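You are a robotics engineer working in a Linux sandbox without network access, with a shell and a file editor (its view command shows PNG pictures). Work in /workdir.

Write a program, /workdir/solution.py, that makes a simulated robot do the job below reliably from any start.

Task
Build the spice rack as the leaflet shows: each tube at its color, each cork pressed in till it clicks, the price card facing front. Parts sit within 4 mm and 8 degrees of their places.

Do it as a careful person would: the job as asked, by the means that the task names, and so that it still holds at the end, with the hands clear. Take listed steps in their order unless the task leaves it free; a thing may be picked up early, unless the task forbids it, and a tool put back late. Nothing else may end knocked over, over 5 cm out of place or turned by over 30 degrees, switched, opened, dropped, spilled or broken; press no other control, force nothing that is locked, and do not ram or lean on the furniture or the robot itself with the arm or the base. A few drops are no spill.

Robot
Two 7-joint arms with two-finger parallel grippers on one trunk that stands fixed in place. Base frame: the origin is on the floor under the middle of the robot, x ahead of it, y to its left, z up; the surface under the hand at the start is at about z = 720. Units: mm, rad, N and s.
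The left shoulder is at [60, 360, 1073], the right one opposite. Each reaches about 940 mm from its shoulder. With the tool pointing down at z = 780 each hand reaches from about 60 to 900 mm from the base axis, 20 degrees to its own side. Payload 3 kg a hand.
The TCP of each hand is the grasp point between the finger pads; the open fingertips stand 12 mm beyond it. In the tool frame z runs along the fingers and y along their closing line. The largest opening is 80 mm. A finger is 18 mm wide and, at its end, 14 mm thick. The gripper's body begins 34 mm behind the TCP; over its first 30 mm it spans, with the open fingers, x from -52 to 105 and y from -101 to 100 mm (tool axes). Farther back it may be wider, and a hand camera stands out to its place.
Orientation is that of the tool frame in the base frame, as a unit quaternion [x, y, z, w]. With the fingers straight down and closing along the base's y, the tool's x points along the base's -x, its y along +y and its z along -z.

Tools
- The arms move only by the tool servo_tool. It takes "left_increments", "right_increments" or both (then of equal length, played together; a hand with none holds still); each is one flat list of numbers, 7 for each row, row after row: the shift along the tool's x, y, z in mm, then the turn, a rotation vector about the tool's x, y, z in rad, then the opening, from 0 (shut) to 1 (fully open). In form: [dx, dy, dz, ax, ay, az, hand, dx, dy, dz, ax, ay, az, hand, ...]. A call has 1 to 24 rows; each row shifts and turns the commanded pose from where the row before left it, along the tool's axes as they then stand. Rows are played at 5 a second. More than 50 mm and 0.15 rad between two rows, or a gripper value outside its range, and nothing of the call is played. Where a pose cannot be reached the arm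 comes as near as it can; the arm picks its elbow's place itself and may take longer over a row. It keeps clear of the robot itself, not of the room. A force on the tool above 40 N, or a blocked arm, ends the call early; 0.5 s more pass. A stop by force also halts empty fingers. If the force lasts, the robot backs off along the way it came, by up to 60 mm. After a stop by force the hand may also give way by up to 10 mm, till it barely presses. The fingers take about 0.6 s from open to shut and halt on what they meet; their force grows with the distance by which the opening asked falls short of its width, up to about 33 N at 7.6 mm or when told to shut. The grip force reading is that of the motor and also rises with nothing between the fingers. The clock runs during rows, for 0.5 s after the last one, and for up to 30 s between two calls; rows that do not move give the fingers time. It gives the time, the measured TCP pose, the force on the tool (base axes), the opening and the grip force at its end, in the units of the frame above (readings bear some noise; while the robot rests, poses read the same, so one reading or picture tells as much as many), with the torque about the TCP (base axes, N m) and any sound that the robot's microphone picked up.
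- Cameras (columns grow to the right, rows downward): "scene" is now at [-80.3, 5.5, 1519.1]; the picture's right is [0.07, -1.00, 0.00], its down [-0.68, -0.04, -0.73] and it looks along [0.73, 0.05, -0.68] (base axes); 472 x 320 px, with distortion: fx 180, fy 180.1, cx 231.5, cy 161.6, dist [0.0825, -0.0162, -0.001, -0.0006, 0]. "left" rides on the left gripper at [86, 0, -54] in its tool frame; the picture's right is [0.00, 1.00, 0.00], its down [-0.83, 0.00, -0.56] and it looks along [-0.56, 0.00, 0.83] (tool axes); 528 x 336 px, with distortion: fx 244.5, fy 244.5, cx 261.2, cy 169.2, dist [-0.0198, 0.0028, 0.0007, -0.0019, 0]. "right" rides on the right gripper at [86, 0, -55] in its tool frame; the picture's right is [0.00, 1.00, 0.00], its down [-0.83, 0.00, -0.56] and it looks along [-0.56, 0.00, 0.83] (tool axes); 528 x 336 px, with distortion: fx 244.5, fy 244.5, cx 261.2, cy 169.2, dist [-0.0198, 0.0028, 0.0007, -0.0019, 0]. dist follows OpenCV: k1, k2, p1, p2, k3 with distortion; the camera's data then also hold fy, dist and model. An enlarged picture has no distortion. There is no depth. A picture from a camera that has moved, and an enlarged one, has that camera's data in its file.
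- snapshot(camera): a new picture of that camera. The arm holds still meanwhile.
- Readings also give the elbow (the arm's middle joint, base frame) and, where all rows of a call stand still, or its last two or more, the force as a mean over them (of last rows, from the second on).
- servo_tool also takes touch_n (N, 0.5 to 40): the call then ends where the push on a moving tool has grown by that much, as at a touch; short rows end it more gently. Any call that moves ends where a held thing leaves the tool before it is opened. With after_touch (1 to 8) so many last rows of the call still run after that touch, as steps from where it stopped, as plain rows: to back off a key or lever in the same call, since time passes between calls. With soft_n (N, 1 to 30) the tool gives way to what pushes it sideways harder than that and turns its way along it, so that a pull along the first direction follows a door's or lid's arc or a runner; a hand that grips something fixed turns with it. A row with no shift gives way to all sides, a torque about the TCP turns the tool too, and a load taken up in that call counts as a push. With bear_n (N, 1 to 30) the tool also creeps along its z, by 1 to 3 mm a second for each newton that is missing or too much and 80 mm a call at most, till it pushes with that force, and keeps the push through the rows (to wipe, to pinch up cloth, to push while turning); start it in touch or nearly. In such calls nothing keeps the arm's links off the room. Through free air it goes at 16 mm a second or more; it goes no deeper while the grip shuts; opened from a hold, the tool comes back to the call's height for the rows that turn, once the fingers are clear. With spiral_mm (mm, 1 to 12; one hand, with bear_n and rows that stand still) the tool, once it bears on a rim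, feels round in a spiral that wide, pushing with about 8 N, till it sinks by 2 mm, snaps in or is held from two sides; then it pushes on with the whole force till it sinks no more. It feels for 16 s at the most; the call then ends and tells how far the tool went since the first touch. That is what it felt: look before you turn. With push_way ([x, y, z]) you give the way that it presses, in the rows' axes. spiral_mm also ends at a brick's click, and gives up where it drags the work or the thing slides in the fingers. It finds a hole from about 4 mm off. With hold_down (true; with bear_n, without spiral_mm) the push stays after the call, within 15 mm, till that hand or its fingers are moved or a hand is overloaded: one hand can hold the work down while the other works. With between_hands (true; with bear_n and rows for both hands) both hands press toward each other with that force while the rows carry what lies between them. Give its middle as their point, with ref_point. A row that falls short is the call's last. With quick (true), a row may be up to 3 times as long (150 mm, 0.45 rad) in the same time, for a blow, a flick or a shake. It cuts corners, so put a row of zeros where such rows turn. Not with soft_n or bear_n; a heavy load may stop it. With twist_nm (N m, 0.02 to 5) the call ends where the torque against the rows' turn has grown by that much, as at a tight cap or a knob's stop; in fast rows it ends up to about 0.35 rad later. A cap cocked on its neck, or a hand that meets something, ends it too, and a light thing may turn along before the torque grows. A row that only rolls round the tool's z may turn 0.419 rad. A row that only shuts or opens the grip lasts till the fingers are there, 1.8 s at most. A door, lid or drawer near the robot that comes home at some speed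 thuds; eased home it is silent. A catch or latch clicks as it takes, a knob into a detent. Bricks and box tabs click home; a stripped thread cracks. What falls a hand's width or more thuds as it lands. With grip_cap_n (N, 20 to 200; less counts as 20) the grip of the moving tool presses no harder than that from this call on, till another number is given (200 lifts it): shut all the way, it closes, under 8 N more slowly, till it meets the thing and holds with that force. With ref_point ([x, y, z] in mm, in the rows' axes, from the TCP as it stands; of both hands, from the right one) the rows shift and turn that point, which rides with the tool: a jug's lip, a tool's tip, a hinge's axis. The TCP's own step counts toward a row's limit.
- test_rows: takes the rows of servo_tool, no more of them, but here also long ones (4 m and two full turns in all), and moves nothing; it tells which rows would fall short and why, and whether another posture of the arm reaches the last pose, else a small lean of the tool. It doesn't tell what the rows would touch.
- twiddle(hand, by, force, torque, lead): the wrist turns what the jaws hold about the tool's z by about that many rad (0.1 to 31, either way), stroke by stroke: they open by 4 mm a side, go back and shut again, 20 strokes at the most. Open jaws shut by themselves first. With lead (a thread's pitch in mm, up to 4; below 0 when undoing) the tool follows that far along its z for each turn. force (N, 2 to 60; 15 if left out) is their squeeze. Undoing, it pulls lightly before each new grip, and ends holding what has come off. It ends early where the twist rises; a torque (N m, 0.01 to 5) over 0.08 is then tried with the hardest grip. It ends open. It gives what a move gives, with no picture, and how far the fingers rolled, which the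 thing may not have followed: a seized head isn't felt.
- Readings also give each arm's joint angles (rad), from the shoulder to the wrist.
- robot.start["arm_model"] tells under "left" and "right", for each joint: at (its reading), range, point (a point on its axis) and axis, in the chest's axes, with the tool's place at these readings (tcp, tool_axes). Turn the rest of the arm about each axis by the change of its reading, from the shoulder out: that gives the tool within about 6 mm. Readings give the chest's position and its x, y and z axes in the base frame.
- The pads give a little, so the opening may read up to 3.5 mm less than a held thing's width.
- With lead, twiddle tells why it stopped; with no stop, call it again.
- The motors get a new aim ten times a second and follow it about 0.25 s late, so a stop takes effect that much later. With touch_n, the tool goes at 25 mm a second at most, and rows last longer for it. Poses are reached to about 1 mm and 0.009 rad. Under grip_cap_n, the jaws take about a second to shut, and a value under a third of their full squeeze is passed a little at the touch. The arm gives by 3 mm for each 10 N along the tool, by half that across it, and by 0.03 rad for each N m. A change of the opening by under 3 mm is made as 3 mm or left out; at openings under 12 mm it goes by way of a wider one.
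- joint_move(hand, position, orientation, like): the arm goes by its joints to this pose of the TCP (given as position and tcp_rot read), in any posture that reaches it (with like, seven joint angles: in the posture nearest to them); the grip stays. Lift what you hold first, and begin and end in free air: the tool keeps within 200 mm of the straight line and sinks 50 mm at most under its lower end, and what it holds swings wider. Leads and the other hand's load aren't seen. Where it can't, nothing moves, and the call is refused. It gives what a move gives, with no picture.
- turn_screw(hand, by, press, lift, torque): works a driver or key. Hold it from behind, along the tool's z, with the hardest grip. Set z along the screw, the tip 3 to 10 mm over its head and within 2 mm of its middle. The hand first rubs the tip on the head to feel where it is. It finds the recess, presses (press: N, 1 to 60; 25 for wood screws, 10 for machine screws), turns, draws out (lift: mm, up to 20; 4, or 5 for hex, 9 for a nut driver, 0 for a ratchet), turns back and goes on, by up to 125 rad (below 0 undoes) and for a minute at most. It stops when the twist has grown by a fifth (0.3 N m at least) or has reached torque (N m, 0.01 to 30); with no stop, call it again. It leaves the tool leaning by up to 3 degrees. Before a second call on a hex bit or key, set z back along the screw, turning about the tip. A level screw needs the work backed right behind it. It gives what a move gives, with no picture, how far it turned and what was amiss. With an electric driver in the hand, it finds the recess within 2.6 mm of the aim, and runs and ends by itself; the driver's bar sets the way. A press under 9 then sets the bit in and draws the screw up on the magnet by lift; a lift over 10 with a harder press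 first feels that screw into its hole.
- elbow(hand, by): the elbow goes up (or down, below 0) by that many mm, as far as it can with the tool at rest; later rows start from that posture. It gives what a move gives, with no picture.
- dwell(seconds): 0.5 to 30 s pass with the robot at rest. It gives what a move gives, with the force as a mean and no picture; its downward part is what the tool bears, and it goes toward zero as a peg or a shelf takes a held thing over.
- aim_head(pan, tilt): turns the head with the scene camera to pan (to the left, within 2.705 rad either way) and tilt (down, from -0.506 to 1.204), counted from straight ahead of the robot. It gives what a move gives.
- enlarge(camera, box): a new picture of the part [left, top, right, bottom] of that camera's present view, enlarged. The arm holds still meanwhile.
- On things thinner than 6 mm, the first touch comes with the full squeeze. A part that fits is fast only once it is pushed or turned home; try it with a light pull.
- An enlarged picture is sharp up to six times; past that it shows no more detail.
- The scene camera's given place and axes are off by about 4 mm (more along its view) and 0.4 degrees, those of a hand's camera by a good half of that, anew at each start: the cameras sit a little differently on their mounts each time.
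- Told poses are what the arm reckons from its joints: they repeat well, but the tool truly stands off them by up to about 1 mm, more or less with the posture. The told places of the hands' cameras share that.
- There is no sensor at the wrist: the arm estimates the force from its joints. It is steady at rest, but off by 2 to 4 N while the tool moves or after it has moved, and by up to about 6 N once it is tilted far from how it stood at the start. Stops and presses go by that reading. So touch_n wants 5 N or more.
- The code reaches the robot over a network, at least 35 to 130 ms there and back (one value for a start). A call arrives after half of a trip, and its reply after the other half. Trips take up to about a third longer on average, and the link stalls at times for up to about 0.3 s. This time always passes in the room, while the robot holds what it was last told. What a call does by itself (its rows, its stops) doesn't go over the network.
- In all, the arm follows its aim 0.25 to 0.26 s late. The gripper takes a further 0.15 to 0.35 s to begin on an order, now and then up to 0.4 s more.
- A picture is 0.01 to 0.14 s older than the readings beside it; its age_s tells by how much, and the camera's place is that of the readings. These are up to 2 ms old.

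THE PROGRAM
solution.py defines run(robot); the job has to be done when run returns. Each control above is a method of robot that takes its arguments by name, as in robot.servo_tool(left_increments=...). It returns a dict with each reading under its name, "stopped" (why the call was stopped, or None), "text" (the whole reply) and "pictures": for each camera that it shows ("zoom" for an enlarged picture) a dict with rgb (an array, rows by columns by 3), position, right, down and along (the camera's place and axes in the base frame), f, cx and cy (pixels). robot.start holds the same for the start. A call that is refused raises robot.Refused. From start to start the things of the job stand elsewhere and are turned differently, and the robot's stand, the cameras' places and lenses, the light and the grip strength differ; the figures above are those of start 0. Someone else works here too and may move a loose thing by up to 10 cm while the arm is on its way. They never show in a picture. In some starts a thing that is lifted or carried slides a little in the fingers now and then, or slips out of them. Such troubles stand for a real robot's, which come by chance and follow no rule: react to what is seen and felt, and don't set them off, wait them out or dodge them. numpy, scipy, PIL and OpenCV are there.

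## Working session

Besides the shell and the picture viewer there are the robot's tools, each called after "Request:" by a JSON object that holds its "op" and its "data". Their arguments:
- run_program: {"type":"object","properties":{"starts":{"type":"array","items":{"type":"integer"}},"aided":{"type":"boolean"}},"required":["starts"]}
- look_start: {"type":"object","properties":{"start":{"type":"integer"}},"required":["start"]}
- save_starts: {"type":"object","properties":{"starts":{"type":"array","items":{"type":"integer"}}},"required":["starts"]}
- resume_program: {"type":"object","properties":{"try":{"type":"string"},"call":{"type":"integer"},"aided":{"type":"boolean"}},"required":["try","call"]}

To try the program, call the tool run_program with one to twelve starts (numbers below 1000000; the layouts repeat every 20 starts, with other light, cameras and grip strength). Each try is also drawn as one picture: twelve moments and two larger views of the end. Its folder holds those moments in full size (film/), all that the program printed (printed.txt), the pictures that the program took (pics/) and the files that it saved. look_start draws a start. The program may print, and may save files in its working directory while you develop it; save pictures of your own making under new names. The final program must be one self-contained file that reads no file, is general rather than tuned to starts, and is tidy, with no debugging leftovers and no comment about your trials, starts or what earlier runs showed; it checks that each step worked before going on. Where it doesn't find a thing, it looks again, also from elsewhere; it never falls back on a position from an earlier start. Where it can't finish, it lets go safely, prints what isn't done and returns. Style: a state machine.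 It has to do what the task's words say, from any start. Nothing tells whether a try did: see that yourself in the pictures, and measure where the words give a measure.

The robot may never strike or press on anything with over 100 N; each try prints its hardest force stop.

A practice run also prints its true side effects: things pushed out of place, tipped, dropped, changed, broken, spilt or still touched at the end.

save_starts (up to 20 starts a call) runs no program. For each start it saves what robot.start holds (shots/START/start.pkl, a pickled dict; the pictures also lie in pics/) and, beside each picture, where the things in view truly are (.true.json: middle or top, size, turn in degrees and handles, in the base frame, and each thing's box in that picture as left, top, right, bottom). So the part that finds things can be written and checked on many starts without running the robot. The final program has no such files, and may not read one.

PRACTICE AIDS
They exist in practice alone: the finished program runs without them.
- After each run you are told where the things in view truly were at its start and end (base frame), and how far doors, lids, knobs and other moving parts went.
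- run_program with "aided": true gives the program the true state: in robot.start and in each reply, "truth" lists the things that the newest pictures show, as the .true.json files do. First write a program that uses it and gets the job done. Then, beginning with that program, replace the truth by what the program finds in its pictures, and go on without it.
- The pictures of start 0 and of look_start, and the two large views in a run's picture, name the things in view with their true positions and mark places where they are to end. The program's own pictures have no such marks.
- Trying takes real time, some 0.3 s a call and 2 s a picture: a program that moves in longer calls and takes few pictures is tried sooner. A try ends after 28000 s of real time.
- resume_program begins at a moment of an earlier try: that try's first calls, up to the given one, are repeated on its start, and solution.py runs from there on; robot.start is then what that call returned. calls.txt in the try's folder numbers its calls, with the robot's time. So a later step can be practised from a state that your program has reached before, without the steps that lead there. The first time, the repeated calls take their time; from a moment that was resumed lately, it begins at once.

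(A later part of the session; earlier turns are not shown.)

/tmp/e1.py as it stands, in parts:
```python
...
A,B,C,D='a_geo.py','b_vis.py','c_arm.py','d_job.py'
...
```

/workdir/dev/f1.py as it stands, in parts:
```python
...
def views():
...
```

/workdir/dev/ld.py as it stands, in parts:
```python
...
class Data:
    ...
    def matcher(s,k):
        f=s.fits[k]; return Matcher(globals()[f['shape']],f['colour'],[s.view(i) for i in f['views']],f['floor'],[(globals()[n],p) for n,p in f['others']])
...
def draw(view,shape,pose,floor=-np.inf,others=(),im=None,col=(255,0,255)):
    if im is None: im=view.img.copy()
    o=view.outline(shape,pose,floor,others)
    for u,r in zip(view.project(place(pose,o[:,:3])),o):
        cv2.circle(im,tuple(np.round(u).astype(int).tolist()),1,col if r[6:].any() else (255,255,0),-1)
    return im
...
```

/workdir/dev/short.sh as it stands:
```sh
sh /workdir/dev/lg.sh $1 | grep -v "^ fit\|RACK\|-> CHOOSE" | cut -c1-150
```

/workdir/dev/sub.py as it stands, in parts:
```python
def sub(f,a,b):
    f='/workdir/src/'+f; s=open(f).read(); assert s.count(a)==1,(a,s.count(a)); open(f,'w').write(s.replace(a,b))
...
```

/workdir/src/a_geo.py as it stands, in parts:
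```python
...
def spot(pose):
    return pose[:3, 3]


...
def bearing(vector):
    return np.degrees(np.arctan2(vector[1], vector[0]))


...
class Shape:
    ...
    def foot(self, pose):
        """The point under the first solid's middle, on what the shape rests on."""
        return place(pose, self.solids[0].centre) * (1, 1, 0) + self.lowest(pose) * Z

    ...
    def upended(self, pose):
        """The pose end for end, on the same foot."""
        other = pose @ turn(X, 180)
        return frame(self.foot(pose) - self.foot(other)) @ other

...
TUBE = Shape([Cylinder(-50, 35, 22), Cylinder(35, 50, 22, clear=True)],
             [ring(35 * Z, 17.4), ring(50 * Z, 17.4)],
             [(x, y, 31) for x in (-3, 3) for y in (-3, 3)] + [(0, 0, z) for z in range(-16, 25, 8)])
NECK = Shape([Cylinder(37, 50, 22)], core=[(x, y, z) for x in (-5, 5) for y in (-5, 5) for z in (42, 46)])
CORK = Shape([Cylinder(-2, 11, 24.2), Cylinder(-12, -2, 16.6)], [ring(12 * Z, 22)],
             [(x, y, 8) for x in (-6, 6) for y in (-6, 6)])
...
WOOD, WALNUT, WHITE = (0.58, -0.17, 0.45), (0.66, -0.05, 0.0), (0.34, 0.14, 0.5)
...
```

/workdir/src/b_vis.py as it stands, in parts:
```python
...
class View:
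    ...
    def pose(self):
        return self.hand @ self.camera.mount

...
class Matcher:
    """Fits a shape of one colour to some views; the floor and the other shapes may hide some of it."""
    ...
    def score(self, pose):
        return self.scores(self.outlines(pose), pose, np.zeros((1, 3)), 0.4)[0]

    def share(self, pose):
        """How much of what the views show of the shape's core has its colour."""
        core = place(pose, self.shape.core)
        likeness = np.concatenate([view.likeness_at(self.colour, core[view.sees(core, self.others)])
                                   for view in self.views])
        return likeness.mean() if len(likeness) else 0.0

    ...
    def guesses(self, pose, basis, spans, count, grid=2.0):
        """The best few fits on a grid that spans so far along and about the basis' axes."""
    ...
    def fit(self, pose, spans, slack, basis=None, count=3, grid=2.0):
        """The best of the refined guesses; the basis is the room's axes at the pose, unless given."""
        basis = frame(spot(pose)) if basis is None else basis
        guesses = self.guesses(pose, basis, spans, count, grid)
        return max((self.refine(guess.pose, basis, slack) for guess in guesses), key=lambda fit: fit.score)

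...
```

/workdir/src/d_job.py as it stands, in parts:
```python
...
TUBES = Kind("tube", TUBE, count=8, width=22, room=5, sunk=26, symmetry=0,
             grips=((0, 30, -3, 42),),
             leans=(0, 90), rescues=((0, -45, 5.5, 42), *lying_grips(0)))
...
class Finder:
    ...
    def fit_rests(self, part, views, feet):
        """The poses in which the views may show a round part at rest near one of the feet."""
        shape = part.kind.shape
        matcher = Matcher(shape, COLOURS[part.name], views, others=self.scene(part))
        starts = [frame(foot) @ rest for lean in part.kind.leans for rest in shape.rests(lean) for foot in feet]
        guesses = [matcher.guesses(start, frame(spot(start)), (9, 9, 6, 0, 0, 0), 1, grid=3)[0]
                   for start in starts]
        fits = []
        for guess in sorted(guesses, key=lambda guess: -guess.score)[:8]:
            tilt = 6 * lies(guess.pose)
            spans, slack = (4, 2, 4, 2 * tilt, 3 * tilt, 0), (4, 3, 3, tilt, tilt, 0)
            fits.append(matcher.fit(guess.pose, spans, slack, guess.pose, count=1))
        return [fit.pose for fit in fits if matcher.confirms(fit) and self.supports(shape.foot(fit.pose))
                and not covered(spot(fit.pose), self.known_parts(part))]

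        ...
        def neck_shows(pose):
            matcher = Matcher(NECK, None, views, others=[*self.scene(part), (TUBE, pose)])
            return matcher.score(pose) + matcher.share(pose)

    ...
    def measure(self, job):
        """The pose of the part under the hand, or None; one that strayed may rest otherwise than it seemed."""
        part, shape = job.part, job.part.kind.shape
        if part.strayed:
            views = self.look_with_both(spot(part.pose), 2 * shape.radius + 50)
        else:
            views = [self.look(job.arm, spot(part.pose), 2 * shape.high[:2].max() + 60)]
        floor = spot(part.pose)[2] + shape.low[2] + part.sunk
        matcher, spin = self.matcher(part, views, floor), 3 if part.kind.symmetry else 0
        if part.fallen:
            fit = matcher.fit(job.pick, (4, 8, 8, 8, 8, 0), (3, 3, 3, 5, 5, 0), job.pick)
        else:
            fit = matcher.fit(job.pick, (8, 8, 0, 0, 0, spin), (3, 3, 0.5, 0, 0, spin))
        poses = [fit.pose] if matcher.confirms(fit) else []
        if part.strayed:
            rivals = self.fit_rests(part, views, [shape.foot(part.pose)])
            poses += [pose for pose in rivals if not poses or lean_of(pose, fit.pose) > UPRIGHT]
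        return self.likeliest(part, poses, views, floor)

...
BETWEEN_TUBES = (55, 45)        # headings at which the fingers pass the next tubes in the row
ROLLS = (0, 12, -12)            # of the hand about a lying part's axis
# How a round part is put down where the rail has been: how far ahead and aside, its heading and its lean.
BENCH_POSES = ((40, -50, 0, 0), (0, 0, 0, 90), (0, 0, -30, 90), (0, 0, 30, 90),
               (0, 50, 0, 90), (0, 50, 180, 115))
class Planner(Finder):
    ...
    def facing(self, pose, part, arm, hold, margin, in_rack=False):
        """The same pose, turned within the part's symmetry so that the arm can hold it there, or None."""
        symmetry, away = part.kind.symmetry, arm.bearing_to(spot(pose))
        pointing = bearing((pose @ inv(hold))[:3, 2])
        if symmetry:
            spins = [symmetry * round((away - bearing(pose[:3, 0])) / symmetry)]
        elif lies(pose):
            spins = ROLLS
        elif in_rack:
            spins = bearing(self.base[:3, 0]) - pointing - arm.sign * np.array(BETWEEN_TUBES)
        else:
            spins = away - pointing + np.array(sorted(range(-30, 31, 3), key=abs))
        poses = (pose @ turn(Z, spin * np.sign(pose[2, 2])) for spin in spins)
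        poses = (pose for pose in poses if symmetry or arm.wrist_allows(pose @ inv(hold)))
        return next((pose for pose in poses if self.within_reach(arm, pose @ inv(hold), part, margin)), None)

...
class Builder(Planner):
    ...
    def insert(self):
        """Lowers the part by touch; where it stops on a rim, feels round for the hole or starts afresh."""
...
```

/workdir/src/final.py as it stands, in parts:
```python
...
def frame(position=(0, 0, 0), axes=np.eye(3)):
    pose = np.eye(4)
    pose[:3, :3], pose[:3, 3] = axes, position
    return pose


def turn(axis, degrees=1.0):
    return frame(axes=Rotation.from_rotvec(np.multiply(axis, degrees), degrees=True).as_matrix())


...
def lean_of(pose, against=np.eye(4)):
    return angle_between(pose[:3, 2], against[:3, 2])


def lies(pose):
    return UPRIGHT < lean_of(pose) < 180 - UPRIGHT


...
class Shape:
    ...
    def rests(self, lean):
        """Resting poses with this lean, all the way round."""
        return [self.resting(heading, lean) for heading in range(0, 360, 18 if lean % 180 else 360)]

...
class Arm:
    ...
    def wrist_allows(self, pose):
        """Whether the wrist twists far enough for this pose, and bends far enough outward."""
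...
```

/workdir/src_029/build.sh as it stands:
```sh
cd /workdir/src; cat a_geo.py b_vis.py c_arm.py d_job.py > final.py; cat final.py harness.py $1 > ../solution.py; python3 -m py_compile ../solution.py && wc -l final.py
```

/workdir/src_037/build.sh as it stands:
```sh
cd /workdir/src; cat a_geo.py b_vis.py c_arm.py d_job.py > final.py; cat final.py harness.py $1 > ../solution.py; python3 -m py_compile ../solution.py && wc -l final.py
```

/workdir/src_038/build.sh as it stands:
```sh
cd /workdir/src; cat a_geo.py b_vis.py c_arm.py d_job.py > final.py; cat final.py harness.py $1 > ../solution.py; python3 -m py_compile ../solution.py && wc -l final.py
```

```bash
cd /workdir && cat src/harness.py src/x_inj.py src/x_res.py src/x_drop.py; cat res.json; cat dev/sm.py dev/pic.py; ls runs | tail -20
```

```text
# ======== practice harness (not part of the final program)
import pickle as _pk, time as _tm, traceback as _tb
np.set_printoptions(precision=1, suppress=True, linewidth=220)
_LOG = open("log.txt", "w"); _PICS = []; _G = {}
def _log(*a):
    print(*a, file=_LOG, flush=True)
def _truth(reply):
    t = reply.get("truth")
    if t is not None: _G["truth"] = t if not isinstance(t, dict) else t["things"]
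def _near(name, p):
    name = {"end": "rack end"}.get(name, name)
    c = [t for t in _G.get("truth", []) if name in t["name"]]
    if not c: return None
    t = min(c, key=lambda t: norm(np.array(t["centre"]) - p))
    return t
def _tr(name, p):
    t = _near(name, p)
    return "" if t is None else f"true {t['centre']} yaw {t['yaw']} tilt {t['tilt']} err {p - np.array(t['centre'])}"
class _Spy:
    def __init__(s, r): s.r = r; s.start = r.start; s.Refused = r.Refused; s.n = 0
    def __getattr__(s, name):
        def call(**k):
            rep = getattr(s.r, name)(**k); s.n += 1; _truth(rep)
            if name == "joint_move": _log(f"    #{s.n} UNWIND {k['hand']} {rep[k['hand'] + '_joint angles']} {rep['stopped']}")
            if name == "servo_tool":
                side = "left" if "left_increments" in k else "right"
                _G.setdefault("J", []).append((s.n, side, rep[side + "_joint angles"], rep[side + "_position"], rep[side + "_elbow"]))
                extra = [l[:200] for l in rep["text"].split("\n") if not l.startswith(("left", "right", "stops so far", "chest", "head", "clock", "truth"))]
                opts = {a: b for a, b in k.items() if "increments" not in a and a != "push_way"}
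                if extra or opts:
                    _log(f"    #{s.n} t{rep['clock']:.0f} {side[0]} {opts} {rep[side + '_position']} F{rep[side + '_ft_force']} gap {rep[side + '_finger_gap']} {extra}")
            return rep
        return call
_look = Builder.look
def _look2(self, arm, *a, **k):
    pic = {}
    orig = self.link.picture
    def grab(*b):
        p = orig(*b); pic.update(p); return p
    self.link.picture = grab
    v = _look(self, arm, *a, **k); self.link.picture = orig
    v.index = len(_PICS)
    pic["jpg"] = cv2.imencode(".png", np.asarray(pic.pop("rgb"))[..., ::-1])[1]
    pic.update(side=arm.side, trim=arm.trim, hands=[(e.gap, e.pose) for e in self.arms], truth=_G.get("truth"), state=_G.get("state"))
    _PICS.append(pic)
    return v
Builder.look = _look2
_FITS = []
_fit = Matcher.fit
def _fit2(self, pose, spans, slack, basis=None, **k):
    t = _tm.time(); f = _fit(self, pose, spans, slack, basis, **k)
    shape = [n for n in ("BASE", "RAIL", "END", "TUBE", "CORK", "CARD", "FINGERTIPS") if globals()[n] is self.shape][0]
    names = {id(globals()[n]): n for n in ("BASE", "RAIL", "END", "TUBE", "CORK", "CARD")}
    job = _G["b"].job
    name = job.part.name if job else "none"
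    _FITS.append(dict(state=_G.get("state"), shape=shape, name=name, colour=self.colour, views=[v.index for v in self.views], floor=self.floor, others=[(names[id(s)], p) for s, p in self.others],
                      pose=pose, spans=spans, slack=slack, basis=basis, k=k, out=f.pose, score=f.score, truth=_near(name, spot(f.pose))))
    d = inv(pose if basis is None else basis) @ f.pose @ inv(pose) @ (pose if basis is None else basis)
    _log(f"  fit{len(_FITS) - 1} {shape} v{[v.index for v in self.views]} s={f.score:.2f}/{self.share(f.pose):.2f} at {spot(f.pose)} d {spot(d)} {rotation_vector(d)} {_tr(name, spot(f.pose))} {_tm.time() - t:.1f}s")
    return f
Matcher.fit = _fit2
def _wrap(name):
    f = getattr(Builder, name)
    def g(self):
        _G["state"] = name; _G["b"] = self
        j = self.job
        if name in ("locate",): _log(f"== {j.part.name} {j.arm.side} -> {spot(j.seat)} from {spot(j.pick)} grip {angle_between(-Z, j.hold[:3, 2]):.0f} call {self.link.robot.n} t{self.link.readings['clock']:.0f}")
        try: r = f(self)
        except Trouble as e:
            _log("  TROUBLE", name, e, "call", self.link.robot.n); raise
        if name == "survey":
            _log("base", None if self.base is None else (spot(self.base), np.round(rotation_vector(self.base), 2).tolist()), [np.round(spot(a.camera.mount), 1).tolist() for a in self.arms])
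            for p in self.parts: _log("  part", p.name, *(["MISSING"] if p.pose is None else [spot(p.pose), rotation_vector(p.pose)]))
            _log("  places", [(p.name, round(spot(p.pose)[1])) for p in self.places])
        if name in ("insert", "press"): _log(f"  {name} -> {r.name} short {self.short_of_seat():.1f} clicked {j.arm.clicked} {_tr(j.part.name, spot(j.arm.pose @ j.hold))}")
        if name == "align": _log(f"  hold {spot(j.hold)} pitch {angle_between(-Z, j.hold[:3, 2]):.1f} -> {r.name}")
        if name == "tamp": _log(f"  tamp clicked {j.arm.clicked}")
        if name == "verify": _log(f"  verify {'OK' if j.part.at or (not j.goal.in_rack and j.goal.seats(j.part.pose)) else 'BAD'}")
        if name == "search":
            for p in self.parts:
                if p.pose is None or not (p.at or any(h.seats(p.pose) for h in self.holders)): _log("  STRAY", p.name, *(["MISSING"] if p.pose is None else [spot(p.pose), f"lean {lean_of(p.pose):.0f} head {bearing(p.pose[:3, 2]):.0f}", _tr(p.name, spot(p.pose))]))
        if name in ("search", "recover", "inspect", "put_back"): _log(f"  {name} -> {r and r.name} call {self.link.robot.n}")
        return r
    setattr(Builder, name, g)
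for _s in State: _wrap(_s.name.lower())
_shift = Builder.find_rack
def _shift2(self, views):
    old = self.base; _shift(self, views)
    _log(f"  RACK moved {norm(spot(old) - spot(self.base)):.1f} to {spot(self.base)} {_tr('base', spot(self.base))}")
Builder.find_rack = _shift2
def run(robot):
    b = Builder(_Spy(robot))
    try: b.run()
    except Exception: print(_tb.format_exc()[-120:]); _log(_tb.format_exc())
    import resource; _log("memory", resource.getrusage(resource.RUSAGE_SELF).ru_maxrss // 1024)
    _log("end", b.link.readings["clock"], "calls", b.link.robot.n)
    _pk.dump(dict(pics=_PICS, fits=_FITS, joints=_G.get('J'), cams={a.side: (a.camera.mount, a.camera.board) for a in b.arms}, base=b.base), open("data.pkl", "wb"))
def _resumed(robot):
    s = _Spy(robot); saved = _pk.load(open("/workdir/shots/1000/start.pkl", "rb"))
    s.start = {**saved, **robot.start, "pictures": {h: robot.snapshot(camera=h)["pictures"][h] for h in ("left", "right")}}
    b = Builder(s)
    for a in b.arms: a.first_joints = saved[a.side + "_joint angles"]
    return b

MOST_TROUBLES = 8
_carry = Builder.carry
def _carry2(self):
    job = self.job
    if "rng" not in _G:
        _G["rng"] = r = np.random.default_rng(int(abs(np.asarray(self.link.robot.start["pictures"]["scene"]["rgb"], float).sum())) % 2**31)
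        _G["when"] = {3 + int(r.integers(8)), *(11 + r.choice(8, 2, replace=False)).tolist()}
    done, r = 20 - len(self.open_places()), _G["rng"]
    if done in _G["when"] and not job.misses and lean_of(job.pick) < 20:
        _G["when"].discard(done)
        up, off = job.part.sunk + r.uniform(15, 45), place(turn(Z, r.uniform(0, 360)), r.uniform(4, 8) * X)
        job.arm.go(raised(job.arm.aim, job.part.sunk + 8), 8)
        job.arm.go(frame(off + (up - job.part.sunk - 8) * Z) @ job.arm.aim, 8)
        _log("  INJECT", job.part.name, round(up), off)
        job.arm.grip(job.part.kind.width + 12); raise Trouble("lost")
    return _carry(self)
Builder.carry = _carry2

import json as _js, re as _re
_C = _js.load(open("/workdir/res.json"))
def _rebuild(robot):
    b = _resumed(robot); _G["b"] = b
    d = _pk.load(open(f"/workdir/runs/{_C['run']}/data.pkl", "rb"))
    for a in b.arms: a.camera.mount, a.camera.board = d["cams"][a.side]
    text = open(f"/workdir/runs/{_C['run']}/log.txt").read()
    m = _re.search(r"base \(array\(\[(.*?)\]\), \[(.*?)\]", text)
    b.base = frame([float(v) for v in m[1].split(",")]) @ turn([float(v) for v in m[2].split(",")])
    b.places = b.list_places(list(SPICES)); b.parts = [Part(e.name, e.kind) for e in b.places]
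    b.ground = np.array([(x, y, 0) for x in np.arange(610, 935, 4.) for y in np.arange(-375, 515, 4.)])
    rows = _re.findall(r"  part \w+ \[(.*?)\] \[(.*?)\]", text)
    for i, (p, goal, (xyz, rot)) in enumerate(zip(b.parts, b.places, rows)):
        home = frame([float(v) for v in xyz.split()]) @ turn([float(v) for v in rot.split()])
        b.holders.append(Place(p.kind.name, p.kind, home, p.kind.sunk, False))
        if i < _C["done"]: p.pose, p.at, p.sunk = goal.pose, goal, goal.depth
        elif not (_C.get("search") and p.kind is b.places[_C["done"]].kind): p.pose, p.sunk = home, p.kind.sunk
    b.in_doubt = bool(_C.get("search"))
    for a in b.arms: a.opening = round(a.gap)
    return b
_align = Builder.align
def _align2(self):
    job, done = self.job, 20 - len(self.open_places())
    for i, (n, xyz, heading, lean) in enumerate(_C.get("drops", [])):
        if n == done and not _G.get(("drop", i)):
            _G["drop", i] = 1; _log("  INJECT drop", xyz, heading, lean)
            self.travel(job.arm, frame(xyz) @ turn(Z, heading) @ turn(Y, lean) @ inv(job.hold))
            job.arm.grip(70); raise Trouble("lost")
    return _align(self)
Builder.align = _align2
_choose = Builder.choose
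def _choose2(self):
    if 20 - len(self.open_places()) >= _C.get("until", 99): return State.FINISH
    return _choose(self)
Builder.choose = _choose2
def run(robot):
    b = _rebuild(robot)
    b.survey = lambda: State.CHOOSE
    try: b.run()
    except Exception: print(_tb.format_exc()[-120:]); _log(_tb.format_exc())
    _log("end", b.link.readings["clock"], "calls", b.link.robot.n)
    _pk.dump(dict(pics=_PICS, fits=_FITS, joints=_G.get('J'), cams={a.side: (a.camera.mount, a.camera.board) for a in b.arms}, base=b.base), open("data.pkl", "wb"))
# practice: drop parts on purpose, to get pictures of fallen parts
import os as _os
def _ticket():
    for i in range(100):
        try: _os.mkdir(f"/tmp/ticket{i}"); return i
        except FileExistsError: pass
def run(robot):
    b = Builder(_Spy(robot)); n = _ticket(); rng = np.random.default_rng(n)
    _log("ticket", n)
    try:
        b.survey()
        for name, k, h, far in [("end", 0, 40, 0), ("end", 1, 80, 0), ("rail", 0, 50, 0), ("yellow", 0, 70, 0), ("green", 0, 120, 0), ("brown", 0, 125, 0.4), ("cream", 0, 125, 0.25),
                                ("cork", 7, 40, 0), ("cork", 6, 80, 0), ("cork", 5, 120, 0), ("cork", 4, 120, 0.4), ("card", 0, 45, 0)]:
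            goal = [p for p in b.places if p.name == name][k]
            b.job = job = b.plan([p for p in b.parts if p.name == name and p.pose is not None], goal)
            if job is None or b.locate() is not State.GRASP: _log("SKIP", name); continue
            try:
                b.grasp(); arm = job.arm
                arm.go(raised(arm.aim, h), 30)
                if far: arm.go(frame(far * (spot(job.seat) - spot(job.pick)) * (1, 1, 0)) @ arm.aim)
                arm.grip(job.part.kind.width + 6); arm.play(arm.PAUSE * 2)
                arm.go(raised(arm.aim, 40))
                b.look(arm)
                _log("DROP", name, h, far, spot(job.pick), [(t["centre"], t["yaw"], t["tilt"]) for t in _G["truth"] if {"end": "rack end"}.get(name, name) in t["name"]])
            except Trouble as e:
                _log("DROPTROUBLE", name, e); b.recover()
        _G["state"] = "search"
        for arm in b.arms: b.stand_by(arm)
        for arm in b.arms: b.scan(arm)
    except Exception: print(_tb.format_exc()[-120:]); _log(_tb.format_exc())
    import resource; _log("memory", resource.getrusage(resource.RUSAGE_SELF).ru_maxrss // 1024)
    _pk.dump(dict(pics=_PICS, fits=_FITS, cams={a.side: (a.camera.mount, a.camera.board) for a in b.arms}, base=b.base, parts=[(p.name, p.pose, p.home and p.home.pose) for p in b.parts]), open("data.pkl", "wb"))
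{"run":"030_start29","done":11,"until":16,"drops":[[11,[780,40,890],0,0],[12,[770,-150,800],0,10],[13,[740,-60,890],40,20],[14,[790,-140,890],0,5],[15,[770,-200,800],90,170]]}
# one line per transfer
import sys,re,glob
for run in sys.argv[1:]:
  for d in sorted(glob.glob(f'/workdir/runs/{run}*')):
    out=[]; cur=None
    for l in open(d+'/log.txt'):
        if l.startswith('=='):
            m=re.match(r'== (\w+) (\w)\w+ -> \[\s*([\d.-]+)\s+([\d.-]+).*call (\d+)',l); out.append(f"\n{m[1]}{m[2]} y{float(m[4]):.0f} #{m[5]}:")
        elif l.startswith('  hold'):
            m=re.match(r'  hold \[\s*([\d.-]+)\s+([\d.-]+)\s+([\d.-]+)\s*\] pitch ([\d.]+) -> (\w+)',l); out.append(f"h({float(m[1]):.0f},{float(m[3]):.0f},{float(m[4]):.0f})"+('' if m[5]=='INSERT' else m[5]))
        elif 'spiral' in l: m=re.search(r'touch: (\[[^\]]*\])',l); out.append('spiral'+(m[1].replace(' ','') if m else '?'))
        elif l.startswith('  insert'): m=re.match(r'  insert -> (\w+) short ([\d.-]+)',l); out.append(f"{'MISS' if m[1] in('ALIGN','CARRY') else 'in'}{m[2]}")
        elif l.startswith('  press'): out.append('click' if 'clicked True' in l else 'NOCLICK')
        elif l.startswith('  verify BAD'): out.append('BAD')
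        elif 'TROUBLE' in l or 'Error' in l or l.startswith(('  search','end')): out.append(l.strip()[:110])
        elif 'INJECT' in l or 'UNWIND' in l or l.startswith('ticket'): out.append(l.strip()[:40])
        elif l.startswith('  RACK'): out.append('RACK'+l.split()[2])
        elif l.startswith('  tamp'): out.append('TAMP'+l.split()[2])
        elif 'thud' in l: out.append('THUD')
    text=' '.join(out)
    if '-a' not in sys.argv: text='\n'.join(x for x in text.split('\n') if re.search('INJECT|UNWIND|ticket|TAMP|RACK|MISS|spiral|NOCL|BAD|TROUB|Error|search|end \d|THUD|CARRY|FINISH',x))
    print(d.split('/')[-1]); print(text)
# usage: pic.py run i j k ... -> /tmp/m.png
import sys,pickle,glob,cv2,numpy as np
d=pickle.load(open(glob.glob(f'/workdir/runs/{sys.argv[1]}*')[0]+'/data.pkl','rb'))
ims=[]
for i in map(int,sys.argv[2:]):
    im=cv2.imdecode(d['pics'][i]['jpg'],1); im=cv2.resize(im,(660,420)); cv2.putText(im,f"{i} {d['pics'][i]['side']} {d['pics'][i]['state']}",(5,20),0,0.6,(0,0,255),2); ims.append(im)
while len(ims)%2: ims.append(0*ims[0])
cv2.imwrite('/tmp/m.png',np.vstack([np.hstack(ims[i:i+2]) for i in range(0,len(ims),2)]))
035_start29
036_start29
037_start100
037_start101
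037_start102
037_start103
037_start104
037_start105
038_start106
038_start107
038_start108
038_start109
038_start110
038_start111
039_start40
039_start41
039_start42
039_start43
039_start44
039_start45
```

```bash
cd /workdir && cat > /tmp/e2.py <<'EOF'
import sys; sys.path.insert(0,'/workdir/dev')
from sub import *
sub('d_job.py','''        poses = (pose for pose in poses if symmetry or arm.wrist_allows(pose @ inv(hold)))
''','''        if lies(pose) or lean_of(hold, turn(X, 180)) > STEEP:
            poses = (pose for pose in poses if arm.wrist_allows(pose @ inv(hold)))
''')
sub('d_job.py','''ROLLS = (0, 12, -12)            # of the hand about a lying part's axis
''','''ROLLS = (0, 12, -12)            # of the hand about a lying part's axis
STEEP = 50                      # the pitch of a grip from which on the wrist may meet its limits
''')
sub('d_job.py','''        starts = [frame(foot) @ rest for lean in part.kind.leans for rest in shape.rests(lean) for foot in feet]
''','''        rests = [rest for lean in part.kind.leans for rest in shape.rests(lean)]
        starts = [frame(foot) @ rest for rest in rests for foot in feet]
''')
sub('d_job.py','''"""The pose of the part under the hand, or None; one that strayed may rest otherwise than it seemed."""''','''"""The pose of the part under the hand, or None; one that strayed may rest in another way."""''')
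EOF
python3 /tmp/e2.py && sh src/build.sh && python3 dev/t6.py > /tmp/plan2.txt; diff <(sed 's/ [0-9.]*s$//' /tmp/plan2.txt) <(sed 's/ [0-9.]*s$//' /tmp/plan_new.txt) && echo same; awk 'length>110{print FILENAME": "FNR}' src/final.py; diff src_038/final.py src/final.py | head -300
```

```text
1612 final.py
same
66,67c66,67
< def lean_of(pose):
<     return angle_between(pose[:3, 2], Z)
---
> def lean_of(pose, against=np.eye(4)):
>     return angle_between(pose[:3, 2], against[:3, 2])
192a193,196
>     def rests(self, lean):
>         """Resting poses with this lean, all the way round."""
>         return [self.resting(heading, lean) for heading in range(0, 360, 18 if lean % 180 else 360)]
> 
278a283
> NECK = Shape([Cylinder(37, 50, 22)], core=[(x, y, z) for x in (-5, 5) for y in (-5, 5) for z in (42, 46)])
293c298
< SEEN, PLAINLY_SEEN = 0.3, 0.45    # the least scores of an outline that is really there
---
> SEEN, FAIRLY_SEEN, PLAINLY_SEEN = 0.3, 0.4, 0.45    # the least scores of an outline that is really there
815a821
>     tamps: int = 0
835a842
>     strayed: bool = False      # whether it has ever had to be looked for again
1011,1017c1018,1020
<         shape, others = part.kind.shape, self.known_parts()
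<         matcher = Matcher(shape, COLOURS[part.name], views, others=self.scene())
< 
<         def rests(lean):
<             return [shape.resting(heading, lean) for heading in range(0, 360, 18 if lean % 180 else 360)]
< 
<         ground = self.ground[~covered(self.ground, others)]
---
>         shape = part.kind.shape
>         matcher = Matcher(shape, COLOURS[part.name], views, others=self.scene(part))
>         ground = self.ground[~covered(self.ground, self.known_parts(part))]
1019c1022
<         feet = [shape.foot(seed) for lean in (90, 0) for seed in matcher.seeds(points, rests(lean), 6)]
---
>         feet = [shape.foot(seed) for lean in (90, 0) for seed in matcher.seeds(points, shape.rests(lean), 6)]
1021c1024,1031
<         starts = [frame(foot) @ rest for lean in part.kind.leans for rest in rests(lean) for foot in feet]
---
>         return self.fit_rests(part, views, feet)
> 
>     def fit_rests(self, part, views, feet):
>         """The poses in which the views may show a round part at rest near one of the feet."""
>         shape = part.kind.shape
>         matcher = Matcher(shape, COLOURS[part.name], views, others=self.scene(part))
>         rests = [rest for lean in part.kind.leans for rest in shape.rests(lean)]
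>         starts = [frame(foot) @ rest for rest in rests for foot in feet]
1030c1040,1051
<                 and not covered(spot(fit.pose), others)]
---
>                 and not covered(spot(fit.pose), self.known_parts(part))]
> 
>     def likeliest(self, part, poses, views, floor=-np.inf):
>         """The pose that fits the views best, or None; a lying tube's ends are told by its clear neck."""
>         def neck_shows(pose):
>             matcher = Matcher(NECK, None, views, others=[*self.scene(part), (TUBE, pose)])
>             return matcher.score(pose) + matcher.share(pose)
> 
>         pose = max(poses, key=self.matcher(part, views, floor).score, default=None)
>         if part.kind is TUBES and pose is not None and lies(pose):
>             return max(pose, TUBE.upended(pose), key=neck_shows)
>         return pose
1037c1058
<         part.pose, part.sunk = max(poses, key=self.matcher(part, views).score, default=None), 0
---
>         part.pose, part.sunk = self.likeliest(part, poses, views), 0
1075,1085c1096,1097
<     def measure_standing(self, job):
<         """The pose of the upright part under the hand; None if it isn't there."""
<         part, shape = job.part, job.part.kind.shape
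<         view = self.look(job.arm, spot(part.pose), 2 * shape.high[:2].max() + 60)
<         matcher = self.matcher(part, [view], spot(part.pose)[2] + shape.low[2] + part.sunk)
<         spin = 3 if part.kind.symmetry else 0
<         fit = matcher.fit(job.pick, (8, 8, 0, 0, 0, spin), (3, 3, 0.5, 0, 0, spin))
<         return fit.pose if matcher.confirms(fit) else None
< 
<     def measure_fallen(self, job):
<         """The pose of the fallen part under the hand, which may lie end for end; None if it isn't there."""
---
>     def measure(self, job):
>         """The pose of the part under the hand, or None; one that strayed may rest in another way."""
1087,1092c1099,1113
<         matcher = self.matcher(part, self.look_with_both(spot(part.pose), 2 * shape.radius + 50))
<         fit, other_way = (matcher.fit(pose, (4, 8, 8, 8, 8, 0), (3, 3, 3, 5, 5, 0), pose)
<                           for pose in (job.pick, shape.upended(job.pick)))
<         if other_way.score > max(fit.score + 0.1, PLAINLY_SEEN):
<             return other_way.pose
<         return fit.pose if matcher.confirms(fit) else None
---
>         if part.strayed:
>             views = self.look_with_both(spot(part.pose), 2 * shape.radius + 50)
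>         else:
>             views = [self.look(job.arm, spot(part.pose), 2 * shape.high[:2].max() + 60)]
>         floor = spot(part.pose)[2] + shape.low[2] + part.sunk
>         matcher, spin = self.matcher(part, views, floor), 3 if part.kind.symmetry else 0
>         if part.fallen:
>             fit = matcher.fit(job.pick, (4, 8, 8, 8, 8, 0), (3, 3, 3, 5, 5, 0), job.pick)
>         else:
>             fit = matcher.fit(job.pick, (8, 8, 0, 0, 0, spin), (3, 3, 0.5, 0, 0, spin))
>         poses = [fit.pose] if matcher.confirms(fit) else []
>         if part.strayed:
>             rivals = self.fit_rests(part, views, [shape.foot(part.pose)])
>             poses += [pose for pose in rivals if not poses or lean_of(pose, fit.pose) > UPRIGHT]
>         return self.likeliest(part, poses, views, floor)
1095c1116
<         """Finds how the part lies in the fingers: it may have slid between the pads, or swung as well."""
---
>         """Finds how the part lies in the fingers, slid or swung as well; tells whether that is clear."""
1101a1123
>         return fit.score > FAIRLY_SEEN
1173a1196,1197
> ROLLS = (0, 12, -12)            # of the hand about a lying part's axis
> STEEP = 50                      # the pitch of a grip from which on the wrist may meet its limits
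1248c1272
<             spins = [0] if arm.wrist_allows(pose @ inv(hold)) else []
---
>             spins = ROLLS
1253a1278,1279
>         if lies(pose) or lean_of(hold, turn(X, 180)) > STEEP:
>             poses = (pose for pose in poses if arm.wrist_allows(pose @ inv(hold)))
1261a1288
>                 and part.kind.fingertips.lowest(pose) > self.board + leeway
1283c1310
< MOST_MISSES, MOST_ATTEMPTS, MOST_TROUBLES = 3, 8, 12
---
> MOST_TAMPS, MOST_MISSES, MOST_ATTEMPTS, MOST_TROUBLES = 2, 3, 10, 12
1382a1410
>                 part.strayed = True
1392c1420
<         part.pose = self.measure_fallen(job) if part.fallen else self.measure_standing(job)
---
>         part.pose = self.measure(job)
1395c1423
<         if part.pose is None or angle_between(part.pose[:3, 2], job.pick[:3, 2]) > 45:
---
>         if part.pose is None or norm(rotation_vector(inv(job.pick) @ part.pose)) > UPRIGHT:
1437c1465
<         self.measure_hold(job, views)
---
>         hold_is_clear = self.measure_hold(job, views)
1439c1467
<             as_expected &= self.find_mouth(job, views)
---
>             as_expected &= self.find_mouth(job, views) and hold_is_clear
1469c1497
<         return State.TAMP if job.corking and not job.arm.clicked else State.VERIFY
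---
>         return State.VERIFY
1480a1509
>         job.goal.tamps += 1
1486c1515
<         """A cork is done at its click; any other part once both cameras see it seated."""
---
>         """A cork is done at its click, any other part once the cameras see it seated."""
1493c1522
<         if part.pose is None or (job.corking and self.first_doubt(goal)):
---
>         if part.pose is None:
1495c1524
<         elif goal.in_rack and goal.seats(part.pose):
---
>         elif goal.in_rack and goal.seats(part.pose) and (goal.tamps >= MOST_TAMPS or not job.corking):
1504c1533
<             if seat is not None:
---
>             if seat is not None and not goal.holds(job.seat):
1516c1545,1547
<             return State.RELEASE if job.corking and job.arm.clicked else State.CARRY
---
>             if job.corking and job.arm.clicked:
>                 return State.RELEASE
>             return State.CARRY if job.misses < MOST_MISSES else State.PUT_BACK
1564c1595
<         self.in_doubt = True
---
>         part.strayed = self.in_doubt = True
```

```bash
cd /workdir && cat > dev/t31.py <<'EOF'
exec(open('dev/ld.py').read())
import os
for run in sorted(glob.glob('runs/0[34][0-9]_*')):
    if not os.path.exists(run+'/data.pkl'): continue
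    if not any('STRAY' in l and 'cork' not in l and 'lean' in l for l in open(run+'/log.txt')): continue
    try: D=Data(run[5:])
    except Exception as e: continue
    best={}
    for k,f in enumerate(D.fits):
        if f['shape']=='TUBE' and f['state'] in('search','locate') and lies(f['out']) and f['score']>.45:
            key=tuple(f['views'])
            if key not in best or f['score']>D.fits[best[key]]['score']: best[key]=k
    for key,k in best.items():
        f=D.fits[k]; m=D.matcher(k); p=f['out']; q=TUBE.upended(p)
        T=[t for i in key for t in (D.pics[i]['truth'] or []) if f['name'] in t['name']] if f['name']!='none' else [t for i in key for t in (D.pics[i]['truth'] or []) if 'tube' in t['name'] and norm(t['centre']-spot(p))<20]
        right='?'
        if T:
            c=np.array(T[-1]['centre']); right='p' if norm(c-spot(p))<norm(c-spot(q)) else 'q'; right+=f"{min(norm(c-spot(p)),norm(c-spot(q))):.0f}"
        def neck(pose):
            mm=Matcher(NECK,None,m.views,others=[*m.others,(TUBE,pose)]); return mm.score(pose),mm.share(pose)
        a,b=neck(p),neck(q)
        print(run[5:],k,f['state'][:3],spot(p).round(),right,'whole %.2f %.2f'%(m.score(p),m.score(q)),'neck p %.2f %.2f q %.2f %.2f'%(*a,*b),'->','p' if sum(a)>sum(b) else 'q')
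EOF
timeout 550 python3 dev/t31.py 2>&1 | tail -40
```

```text
035_start29 47 loc [674.  73. 740.] p1 whole 0.58 0.54 neck p 0.33 0.85 q 0.01 0.08 -> p
035_start29 63 sea [681. 300. 752.] p2 whole 0.62 0.45 neck p 0.14 0.91 q 0.05 0.22 -> p
035_start29 77 sea [680. 300. 752.] p2 whole 0.58 0.46 neck p 0.14 0.92 q 0.06 0.23 -> p
035_start29 91 sea [680. 300. 753.] p1 whole 0.72 0.48 neck p 0.25 0.92 q 0.11 0.28 -> p
035_start29 105 sea [681. 300. 751.] p2 whole 0.58 0.48 neck p 0.15 0.94 q 0.07 0.20 -> p
035_start29 119 sea [680. 300. 752.] p1 whole 0.60 0.46 neck p 0.16 0.91 q 0.08 0.26 -> p
035_start29 127 loc [679. 300. 752.] p1 whole 0.58 0.55 neck p 0.32 0.81 q 0.06 0.13 -> p
038_start110 85 sea [860. 303. 763.] ? whole 0.81 0.67 neck p 0.20 0.17 q 0.44 0.95 -> q
038_start110 87 loc [861. 286. 766.] ? whole 0.83 0.48 neck p 0.59 0.99 q 0.09 0.65 -> p
038_start110 88 loc [861. 286. 765.] ? whole 0.81 0.47 neck p 0.60 0.98 q 0.09 0.49 -> p
038_start110 98 sea [662. 120. 739.] ? whole 0.74 0.55 neck p 0.08 0.03 q 0.20 0.93 -> q
038_start110 107 loc [676. 120. 741.] ? whole 0.70 0.54 neck p 0.35 0.93 q 0.01 0.00 -> p
038_start110 108 loc [675. 120. 741.] ? whole 0.66 0.49 neck p 0.48 0.91 q -0.00 0.00 -> p
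038_start110 118 sea [671.  69. 740.] ? whole 0.73 0.62 neck p 0.25 0.91 q 0.04 0.00 -> p
038_start110 126 loc [669.  69. 740.] ? whole 0.59 0.59 neck p 0.26 0.90 q 0.02 0.12 -> p
039_start40 72 sea [854. 381. 764.] p2 whole 0.80 0.57 neck p 0.22 0.96 q 0.10 0.12 -> p
039_start40 94 sea [802. 346. 765.] p1 whole 0.79 0.65 neck p 0.25 0.94 q 0.11 0.04 -> p
039_start40 102 loc [803. 333. 767.] q2 whole 0.55 0.50 neck p 0.27 0.80 q 0.11 0.91 -> p
039_start42 84 sea [929. 435. 771.] ? whole 0.62 0.54 neck p 0.00 0.00 q 0.20 0.00 -> q
039_start42 99 sea [934. 439. 746.] p9 whole 0.65 0.25 neck p 0.32 0.98 q 0.07 0.22 -> p
039_start42 113 sea [934. 439. 751.] p13 whole 0.66 0.53 neck p 0.00 0.00 q 0.16 0.00 -> q
039_start42 120 loc [936. 440. 742.] p4 whole 0.54 0.31 neck p 0.13 0.97 q 0.08 0.03 -> p
039_start42 132 sea [917. 437. 760.] ? whole 0.61 0.51 neck p 0.33 0.00 q 0.00 0.00 -> p
039_start42 148 sea [913. 431. 774.] ? whole 0.61 0.49 neck p 0.33 0.00 q 0.00 0.00 -> p
039_start42 159 sea [934. 439. 745.] p8 whole 0.56 0.26 neck p 0.23 0.98 q 0.06 0.19 -> p
039_start42 172 sea [932. 437. 760.] ? whole 0.62 0.47 neck p 0.00 0.00 q 0.27 0.00 -> q
039_start42 189 sea [918. 438. 758.] ? whole 0.62 0.52 neck p 0.32 0.00 q 0.00 0.00 -> p
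039_start42 204 sea [913. 432. 775.] ? whole 0.61 0.52 neck p 0.31 0.00 q 0.00 0.00 -> p
039_start43 63 sea [779.  74. 735.] ? whole 0.50 0.58 neck p 0.23 0.00 q 0.39 0.00 -> q
039_start43 127 sea [802. 417. 765.] p2 whole 0.77 0.69 neck p 0.21 0.96 q 0.01 0.32 -> p
039_start43 135 loc [796. 428. 764.] q2 whole 0.62 0.57 neck p 0.16 0.33 q 0.29 0.81 -> q
039_start43 145 sea [671.  63. 739.] p2 whole 0.74 0.62 neck p 0.27 0.92 q 0.04 0.01 -> p
039_start43 152 loc [671.  63. 739.] p2 whole 0.59 0.58 neck p 0.28 0.85 q 0.01 0.00 -> p
039_start45 58 sea [861. 244. 760.] p2 whole 0.56 0.35 neck p 0.19 0.94 q 0.04 0.22 -> p
039_start45 100 sea [860. 242. 765.] p8 whole 0.65 0.50 neck p 0.23 0.70 q 0.07 0.37 -> p
039_start45 112 sea [862. 245. 757.] p1 whole 0.61 0.28 neck p 0.34 0.95 q 0.07 0.18 -> p
039_start45 129 sea [860. 242. 764.] p7 whole 0.63 0.50 neck p 0.23 0.65 q 0.09 0.15 -> p
039_start45 139 sea [861. 241. 763.] p7 whole 0.54 0.36 neck p 0.12 0.65 q 0.12 0.19 -> p
039_start45 158 sea [860. 242. 765.] p8 whole 0.64 0.48 neck p 0.24 0.68 q 0.10 0.38 -> p
039_start45 168 sea [862. 244. 759.] p1 whole 0.60 0.30 neck p 0.30 0.95 q 0.07 0.20 -> p
```

```bash
cd /workdir && grep -n -A14 "INJECT cork" runs/039_start41/log.txt | cut -c1-200 | head -60
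```

```text
285:  INJECT cork 50 [-5.  -4.3  0. ]
286-  recover -> CHOOSE call 425
287-  fit110 BASE v[113, 114, 115, 116, 117, 118, 119, 120] s=0.46/0.93 at [811.7  69.5 737.8] d [ 2.6 -3.2  0. ] [ 0.   0.  -0.1]  1.0s
288-  fit111 BASE v[113, 114, 115, 116, 117, 118, 119, 120] s=0.46/0.93 at [811.7  69.5 737.8] d [-1.4 20.8  0. ] [ 0.   0.  -0.1]  0.2s
289-  fit112 BASE v[113, 114, 115, 116, 117, 118, 119, 120] s=0.31/0.93 at [811.7  76.7 737.8] d [ -1.4 -20.    0. ] [ 0.   0.  -0.2]  0.2s
290-  fit113 BASE v[113, 114, 115, 116, 117, 118, 119, 120] s=0.46/0.93 at [811.7  69.5 737.8] d [-9.4 -3.2  0. ] [ 0.   0.  -0.1]  0.2s
291-  fit114 BASE v[113, 114, 115, 116, 117, 118, 119, 120] s=0.18/0.92 at [816.8  76.6 737.8] d [-10.9 -20.9   0. ] [0.  0.  1.7]  0.2s
292-  RACK moved 0.5 to [811.7  69.5 737.8] 
293-  STRAY cork [ 815.1 -205.5  744.2] lean 0 head 0 true [747.0, -259.0, 744.0] yaw 90.0 tilt 0 err [68.1 53.5  0.2]
294-  search -> CHOOSE call 449
295-== cork right -> [823.8  86.5 836.8] from [ 815.1 -205.5  744.2] grip 36 call 449 t794
296-  fit115 CORK v[121] s=0.47/1.00 at [ 817.  -202.7  744.2] d [2.4 2.4 0.1] [ 0.  0. -0.] true [747.0, -259.0, 744.0] yaw 90.0 tilt 0 err [70.  56.3  0.2] 0.2s
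297-    #454 t810 r {'touch_n': 10} [815.1, -203.2, 760.0] F[2.4, -2.9, -0.3] gap 40.0 []
298-    #455 t811 r {'grip_cap_n': 200} [815.1, -203.3, 759.9] F[2.4, -3.0, -0.3] gap 24.8 []
299-  fit116 BASE v[122] s=0.64/0.99 at [810.6  68.4 738.8] d [-0.  0.  0.] [-0.1 -0.2 -0.1] true [823.0, 121.0, 837.0] yaw 46.0 tilt 0 err [-12.4 -52.6 -98.2] 0.3s
--
386:  INJECT cork 48 [-6.3  1.2  0. ]
387-  recover -> CHOOSE call 577
388-  fit163 BASE v[156, 157, 158, 159, 160, 161, 162, 163] s=0.48/0.98 at [812.   70.3 737.8] d [-1.2 -2.4  0. ] [ 0.   0.  -0.1]  1.2s
389-  fit164 BASE v[156, 157, 158, 159, 160, 161, 162, 163] s=0.48/0.98 at [812.   70.3 737.8] d [-1.2 21.6  0. ] [ 0.   0.  -0.1]  0.3s
390-  fit165 BASE v[156, 157, 158, 159, 160, 161, 162, 163] s=0.33/0.97 at [812.   77.  737.8] d [ -1.1 -19.7   0. ] [0. 0. 0.]  0.3s
391-  fit166 BASE v[156, 157, 158, 159, 160, 161, 162, 163] s=0.48/0.98 at [812.   70.3 737.8] d [ -1.2 -14.4   0. ] [ 0.   0.  -0.1]  0.3s
392-  fit167 BASE v[156, 157, 158, 159, 160, 161, 162, 163] s=0.48/0.98 at [812.   70.3 737.8] d [-1.2  9.6  0. ] [ 0.   0.  -0.1]  0.3s
393-  RACK moved 0.0 to [812.   70.3 737.8] 
394-  fit168 CORK v[156, 157, 158, 159, 160, 161, 162, 163] s=0.29/0.48 at [821.5  50.8 831.3] d [ -2.5  -2.4 -10.5] [-0.  0. -0.]  0.5s
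395-  fit169 CORK v[156, 157, 158, 159, 160, 161, 162, 163] s=0.52/0.00 at [780.6  56.1 738.3] d [ 3.5 -1.7 -1.9] [ 0.5 -6.  -0. ]  0.3s
396-  fit170 CORK v[156, 157, 158, 159, 160, 161, 162, 163] s=0.59/0.00 at [780.1  82.  734.1] d [-0.8 -1.7 -1.5] [ 0.  -6.4 -0. ]  0.2s
397-  fit171 CORK v[156, 157, 158, 159, 160, 161, 162, 163] s=0.65/1.00 at [839.2 236.5 775.3] d [ 2.  -2.  -0.4] [-0.4 -3.4  0. ]  0.3s
398-  fit172 CORK v[156, 157, 158, 159, 160, 161, 162, 163] s=0.60/1.00 at [ 811.2 -307.2  750.8] d [  5.1  -2.  -10. ] [0. 0. 0.]  0.1s
399-  fit173 CORK v[156, 157, 158, 159, 160, 161, 162, 163] s=0.00/0.00 at [785.6  57.7 733.9] d [-4. -0.  4.] [0. 0. 0.]  0.2s
400-  fit174 CORK v[156, 157, 158, 159, 160, 161, 162, 163] s=0.57/0.00 at [ 811.5 -309.7  752.2] d [-5.3 -4.5 10.6] [0. 0. 0.]  0.1s
```

```bash
cd /workdir && cat > /tmp/e3.py <<'EOF'
import sys; sys.path.insert(0,'/workdir/dev')
from sub import *
sub('d_job.py','''        if part.kind is TUBES and pose is not None and lies(pose):
            return max(pose, TUBE.upended(pose), key=neck_shows)
        return pose
''','''        if part.kind is not TUBES or pose is None or not lies(pose):
            return pose
        return TUBE.upended(pose) if neck_shows(TUBE.upended(pose)) > neck_shows(pose) + 0.2 else pose
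''')
EOF
python3 /tmp/e3.py; sh src/build.sh
cat > dev/t32.py <<'EOF'
exec(open('dev/ld.py').read())
ims=[]
for run,k in (('039_start41',115),):
  pass
import re
for run in ('039_start41','039_start43','039_start44'):
    D=Data(run); txt=open(D.dir+'/log.txt').read()
    for k,f in enumerate(D.fits):
        if f['shape']=='CORK' and f['state']=='locate' and f['score']<0.6 and not lies(f['out']):
            m=D.matcher(k); foot=CORK.foot(f['out'])
            print(run,k,f['views'],spot(f['out']),round(f['score'],2))
            for leans in ((0,62,90,180),(45,)):
                starts=[frame(foot)@r for l in leans for r in CORK.rests(l)]
                mm=Matcher(CORK,WOOD,m.views,others=m.others)
                gs=[mm.guesses(s,frame(spot(s)),(9,9,6,0,0,0),1,grid=3)[0] for s in starts]
                fits=[]
                for g in sorted(gs,key=lambda g:-g.score)[:8]:
                    tilt=6*lies(g.pose)
                    fits.append(mm.fit(g.pose,(4,2,4,2*tilt,3*tilt,0),(4,3,3,tilt,tilt,0),g.pose,count=1))
                fits.sort(key=lambda f:-m.score(f.pose))
                for x in fits[:2]: print('   ',leans,f"{x.score:.2f} {m.score(x.pose):.2f} share {mm.share(x.pose):.2f} lean {lean_of(x.pose):.0f} head {bearing(x.pose[:3,2]):.0f}",spot(x.pose),CORK.foot(x.pose))
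                ims.append(draw(m.views[0],CORK,fits[0].pose))
cv2.imwrite('/tmp/m.png',np.vstack([np.hstack([cv2.resize(i,(528,336)) for i in ims[n:n+2]]) for n in range(0,min(len(ims),8),2)]))
EOF
python3 dev/t32.py
```

```text
1612 final.py
039_start41 115 [121] [ 816.96 -202.74  744.23] 0.47
    (0, 62, 90, 180) 0.72 0.72 share 1.00 lean 46 head 28 [ 812.83 -205.14  750.6 ] [ 815.7  -203.59  736.34]
    (0, 62, 90, 180) 0.69 0.69 share 1.00 lean 48 head 36 [ 812.57 -205.65  747.07] [ 815.25 -203.68  732.87]
    (45,) 0.70 0.70 share 1.00 lean 38 head 32 [ 813.65 -205.15  753.49] [ 816.   -203.69  738.93]
    (45,) 0.69 0.69 share 1.00 lean 45 head 21 [ 812.82 -205.02  750.6 ] [ 815.78 -203.89  736.24]
039_start43 209 [184] [ 807.08 -256.72  741.03] 0.32
    (0, 62, 90, 180) 0.68 0.68 share 1.00 lean 45 head 136 [ 811.05 -257.83  749.56] [ 808.77 -255.63  735.23]
    (0, 62, 90, 180) 0.67 0.67 share 1.00 lean 45 head 135 [ 810.41 -257.82  747.88] [ 808.16 -255.59  733.54]
    (45,) 0.68 0.68 share 1.00 lean 44 head 136 [ 811.2  -257.81  749.95] [ 808.92 -255.65  735.62]
    (45,) 0.67 0.67 share 1.00 lean 45 head 136 [ 811.27 -257.81  750.2 ] [ 808.97 -255.62  735.87]
039_start44 135 [134] [ 744.12 -258.15  741.71] 0.37
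    (0, 62, 90, 180) 0.67 0.67 share 1.00 lean 46 head 180 [ 746.98 -258.63  748.71] [ 743.77 -258.61  734.39]
    (0, 62, 90, 180) 0.51 0.51 share 1.00 lean 0 head 0 [ 747.68 -258.58  751.89] [ 747.68 -258.58  739.89]
    (45,) 0.68 0.68 share 1.00 lean 45 head 179 [ 746.68 -258.72  747.94] [ 743.49 -258.66  733.61]
    (45,) 0.67 0.67 share 1.00 lean 46 head -180 [ 747.43 -258.59  749.92] [ 744.19 -258.59  735.63]
039_start44 156 [148, 149] [721.79  16.23 732.4 ] 0.55
    (0, 62, 90, 180) 0.68 0.68 share 1.00 lean 180 head 180 [721.84  16.36 741.35] [721.84  16.36 730.35]
    (0, 62, 90, 180) 0.55 0.55 share 1.00 lean 0 head 0 [721.8   16.28 732.34] [721.8   16.28 720.34]
    (45,) 0.43 0.43 share 1.00 lean 37 head 137 [724.3   13.64 737.81] [722.31  15.47 723.25]
    (45,) 0.42 0.42 share 1.00 lean 39 head 126 [724.16  13.07 737.38] [722.5   15.33 722.83]
```

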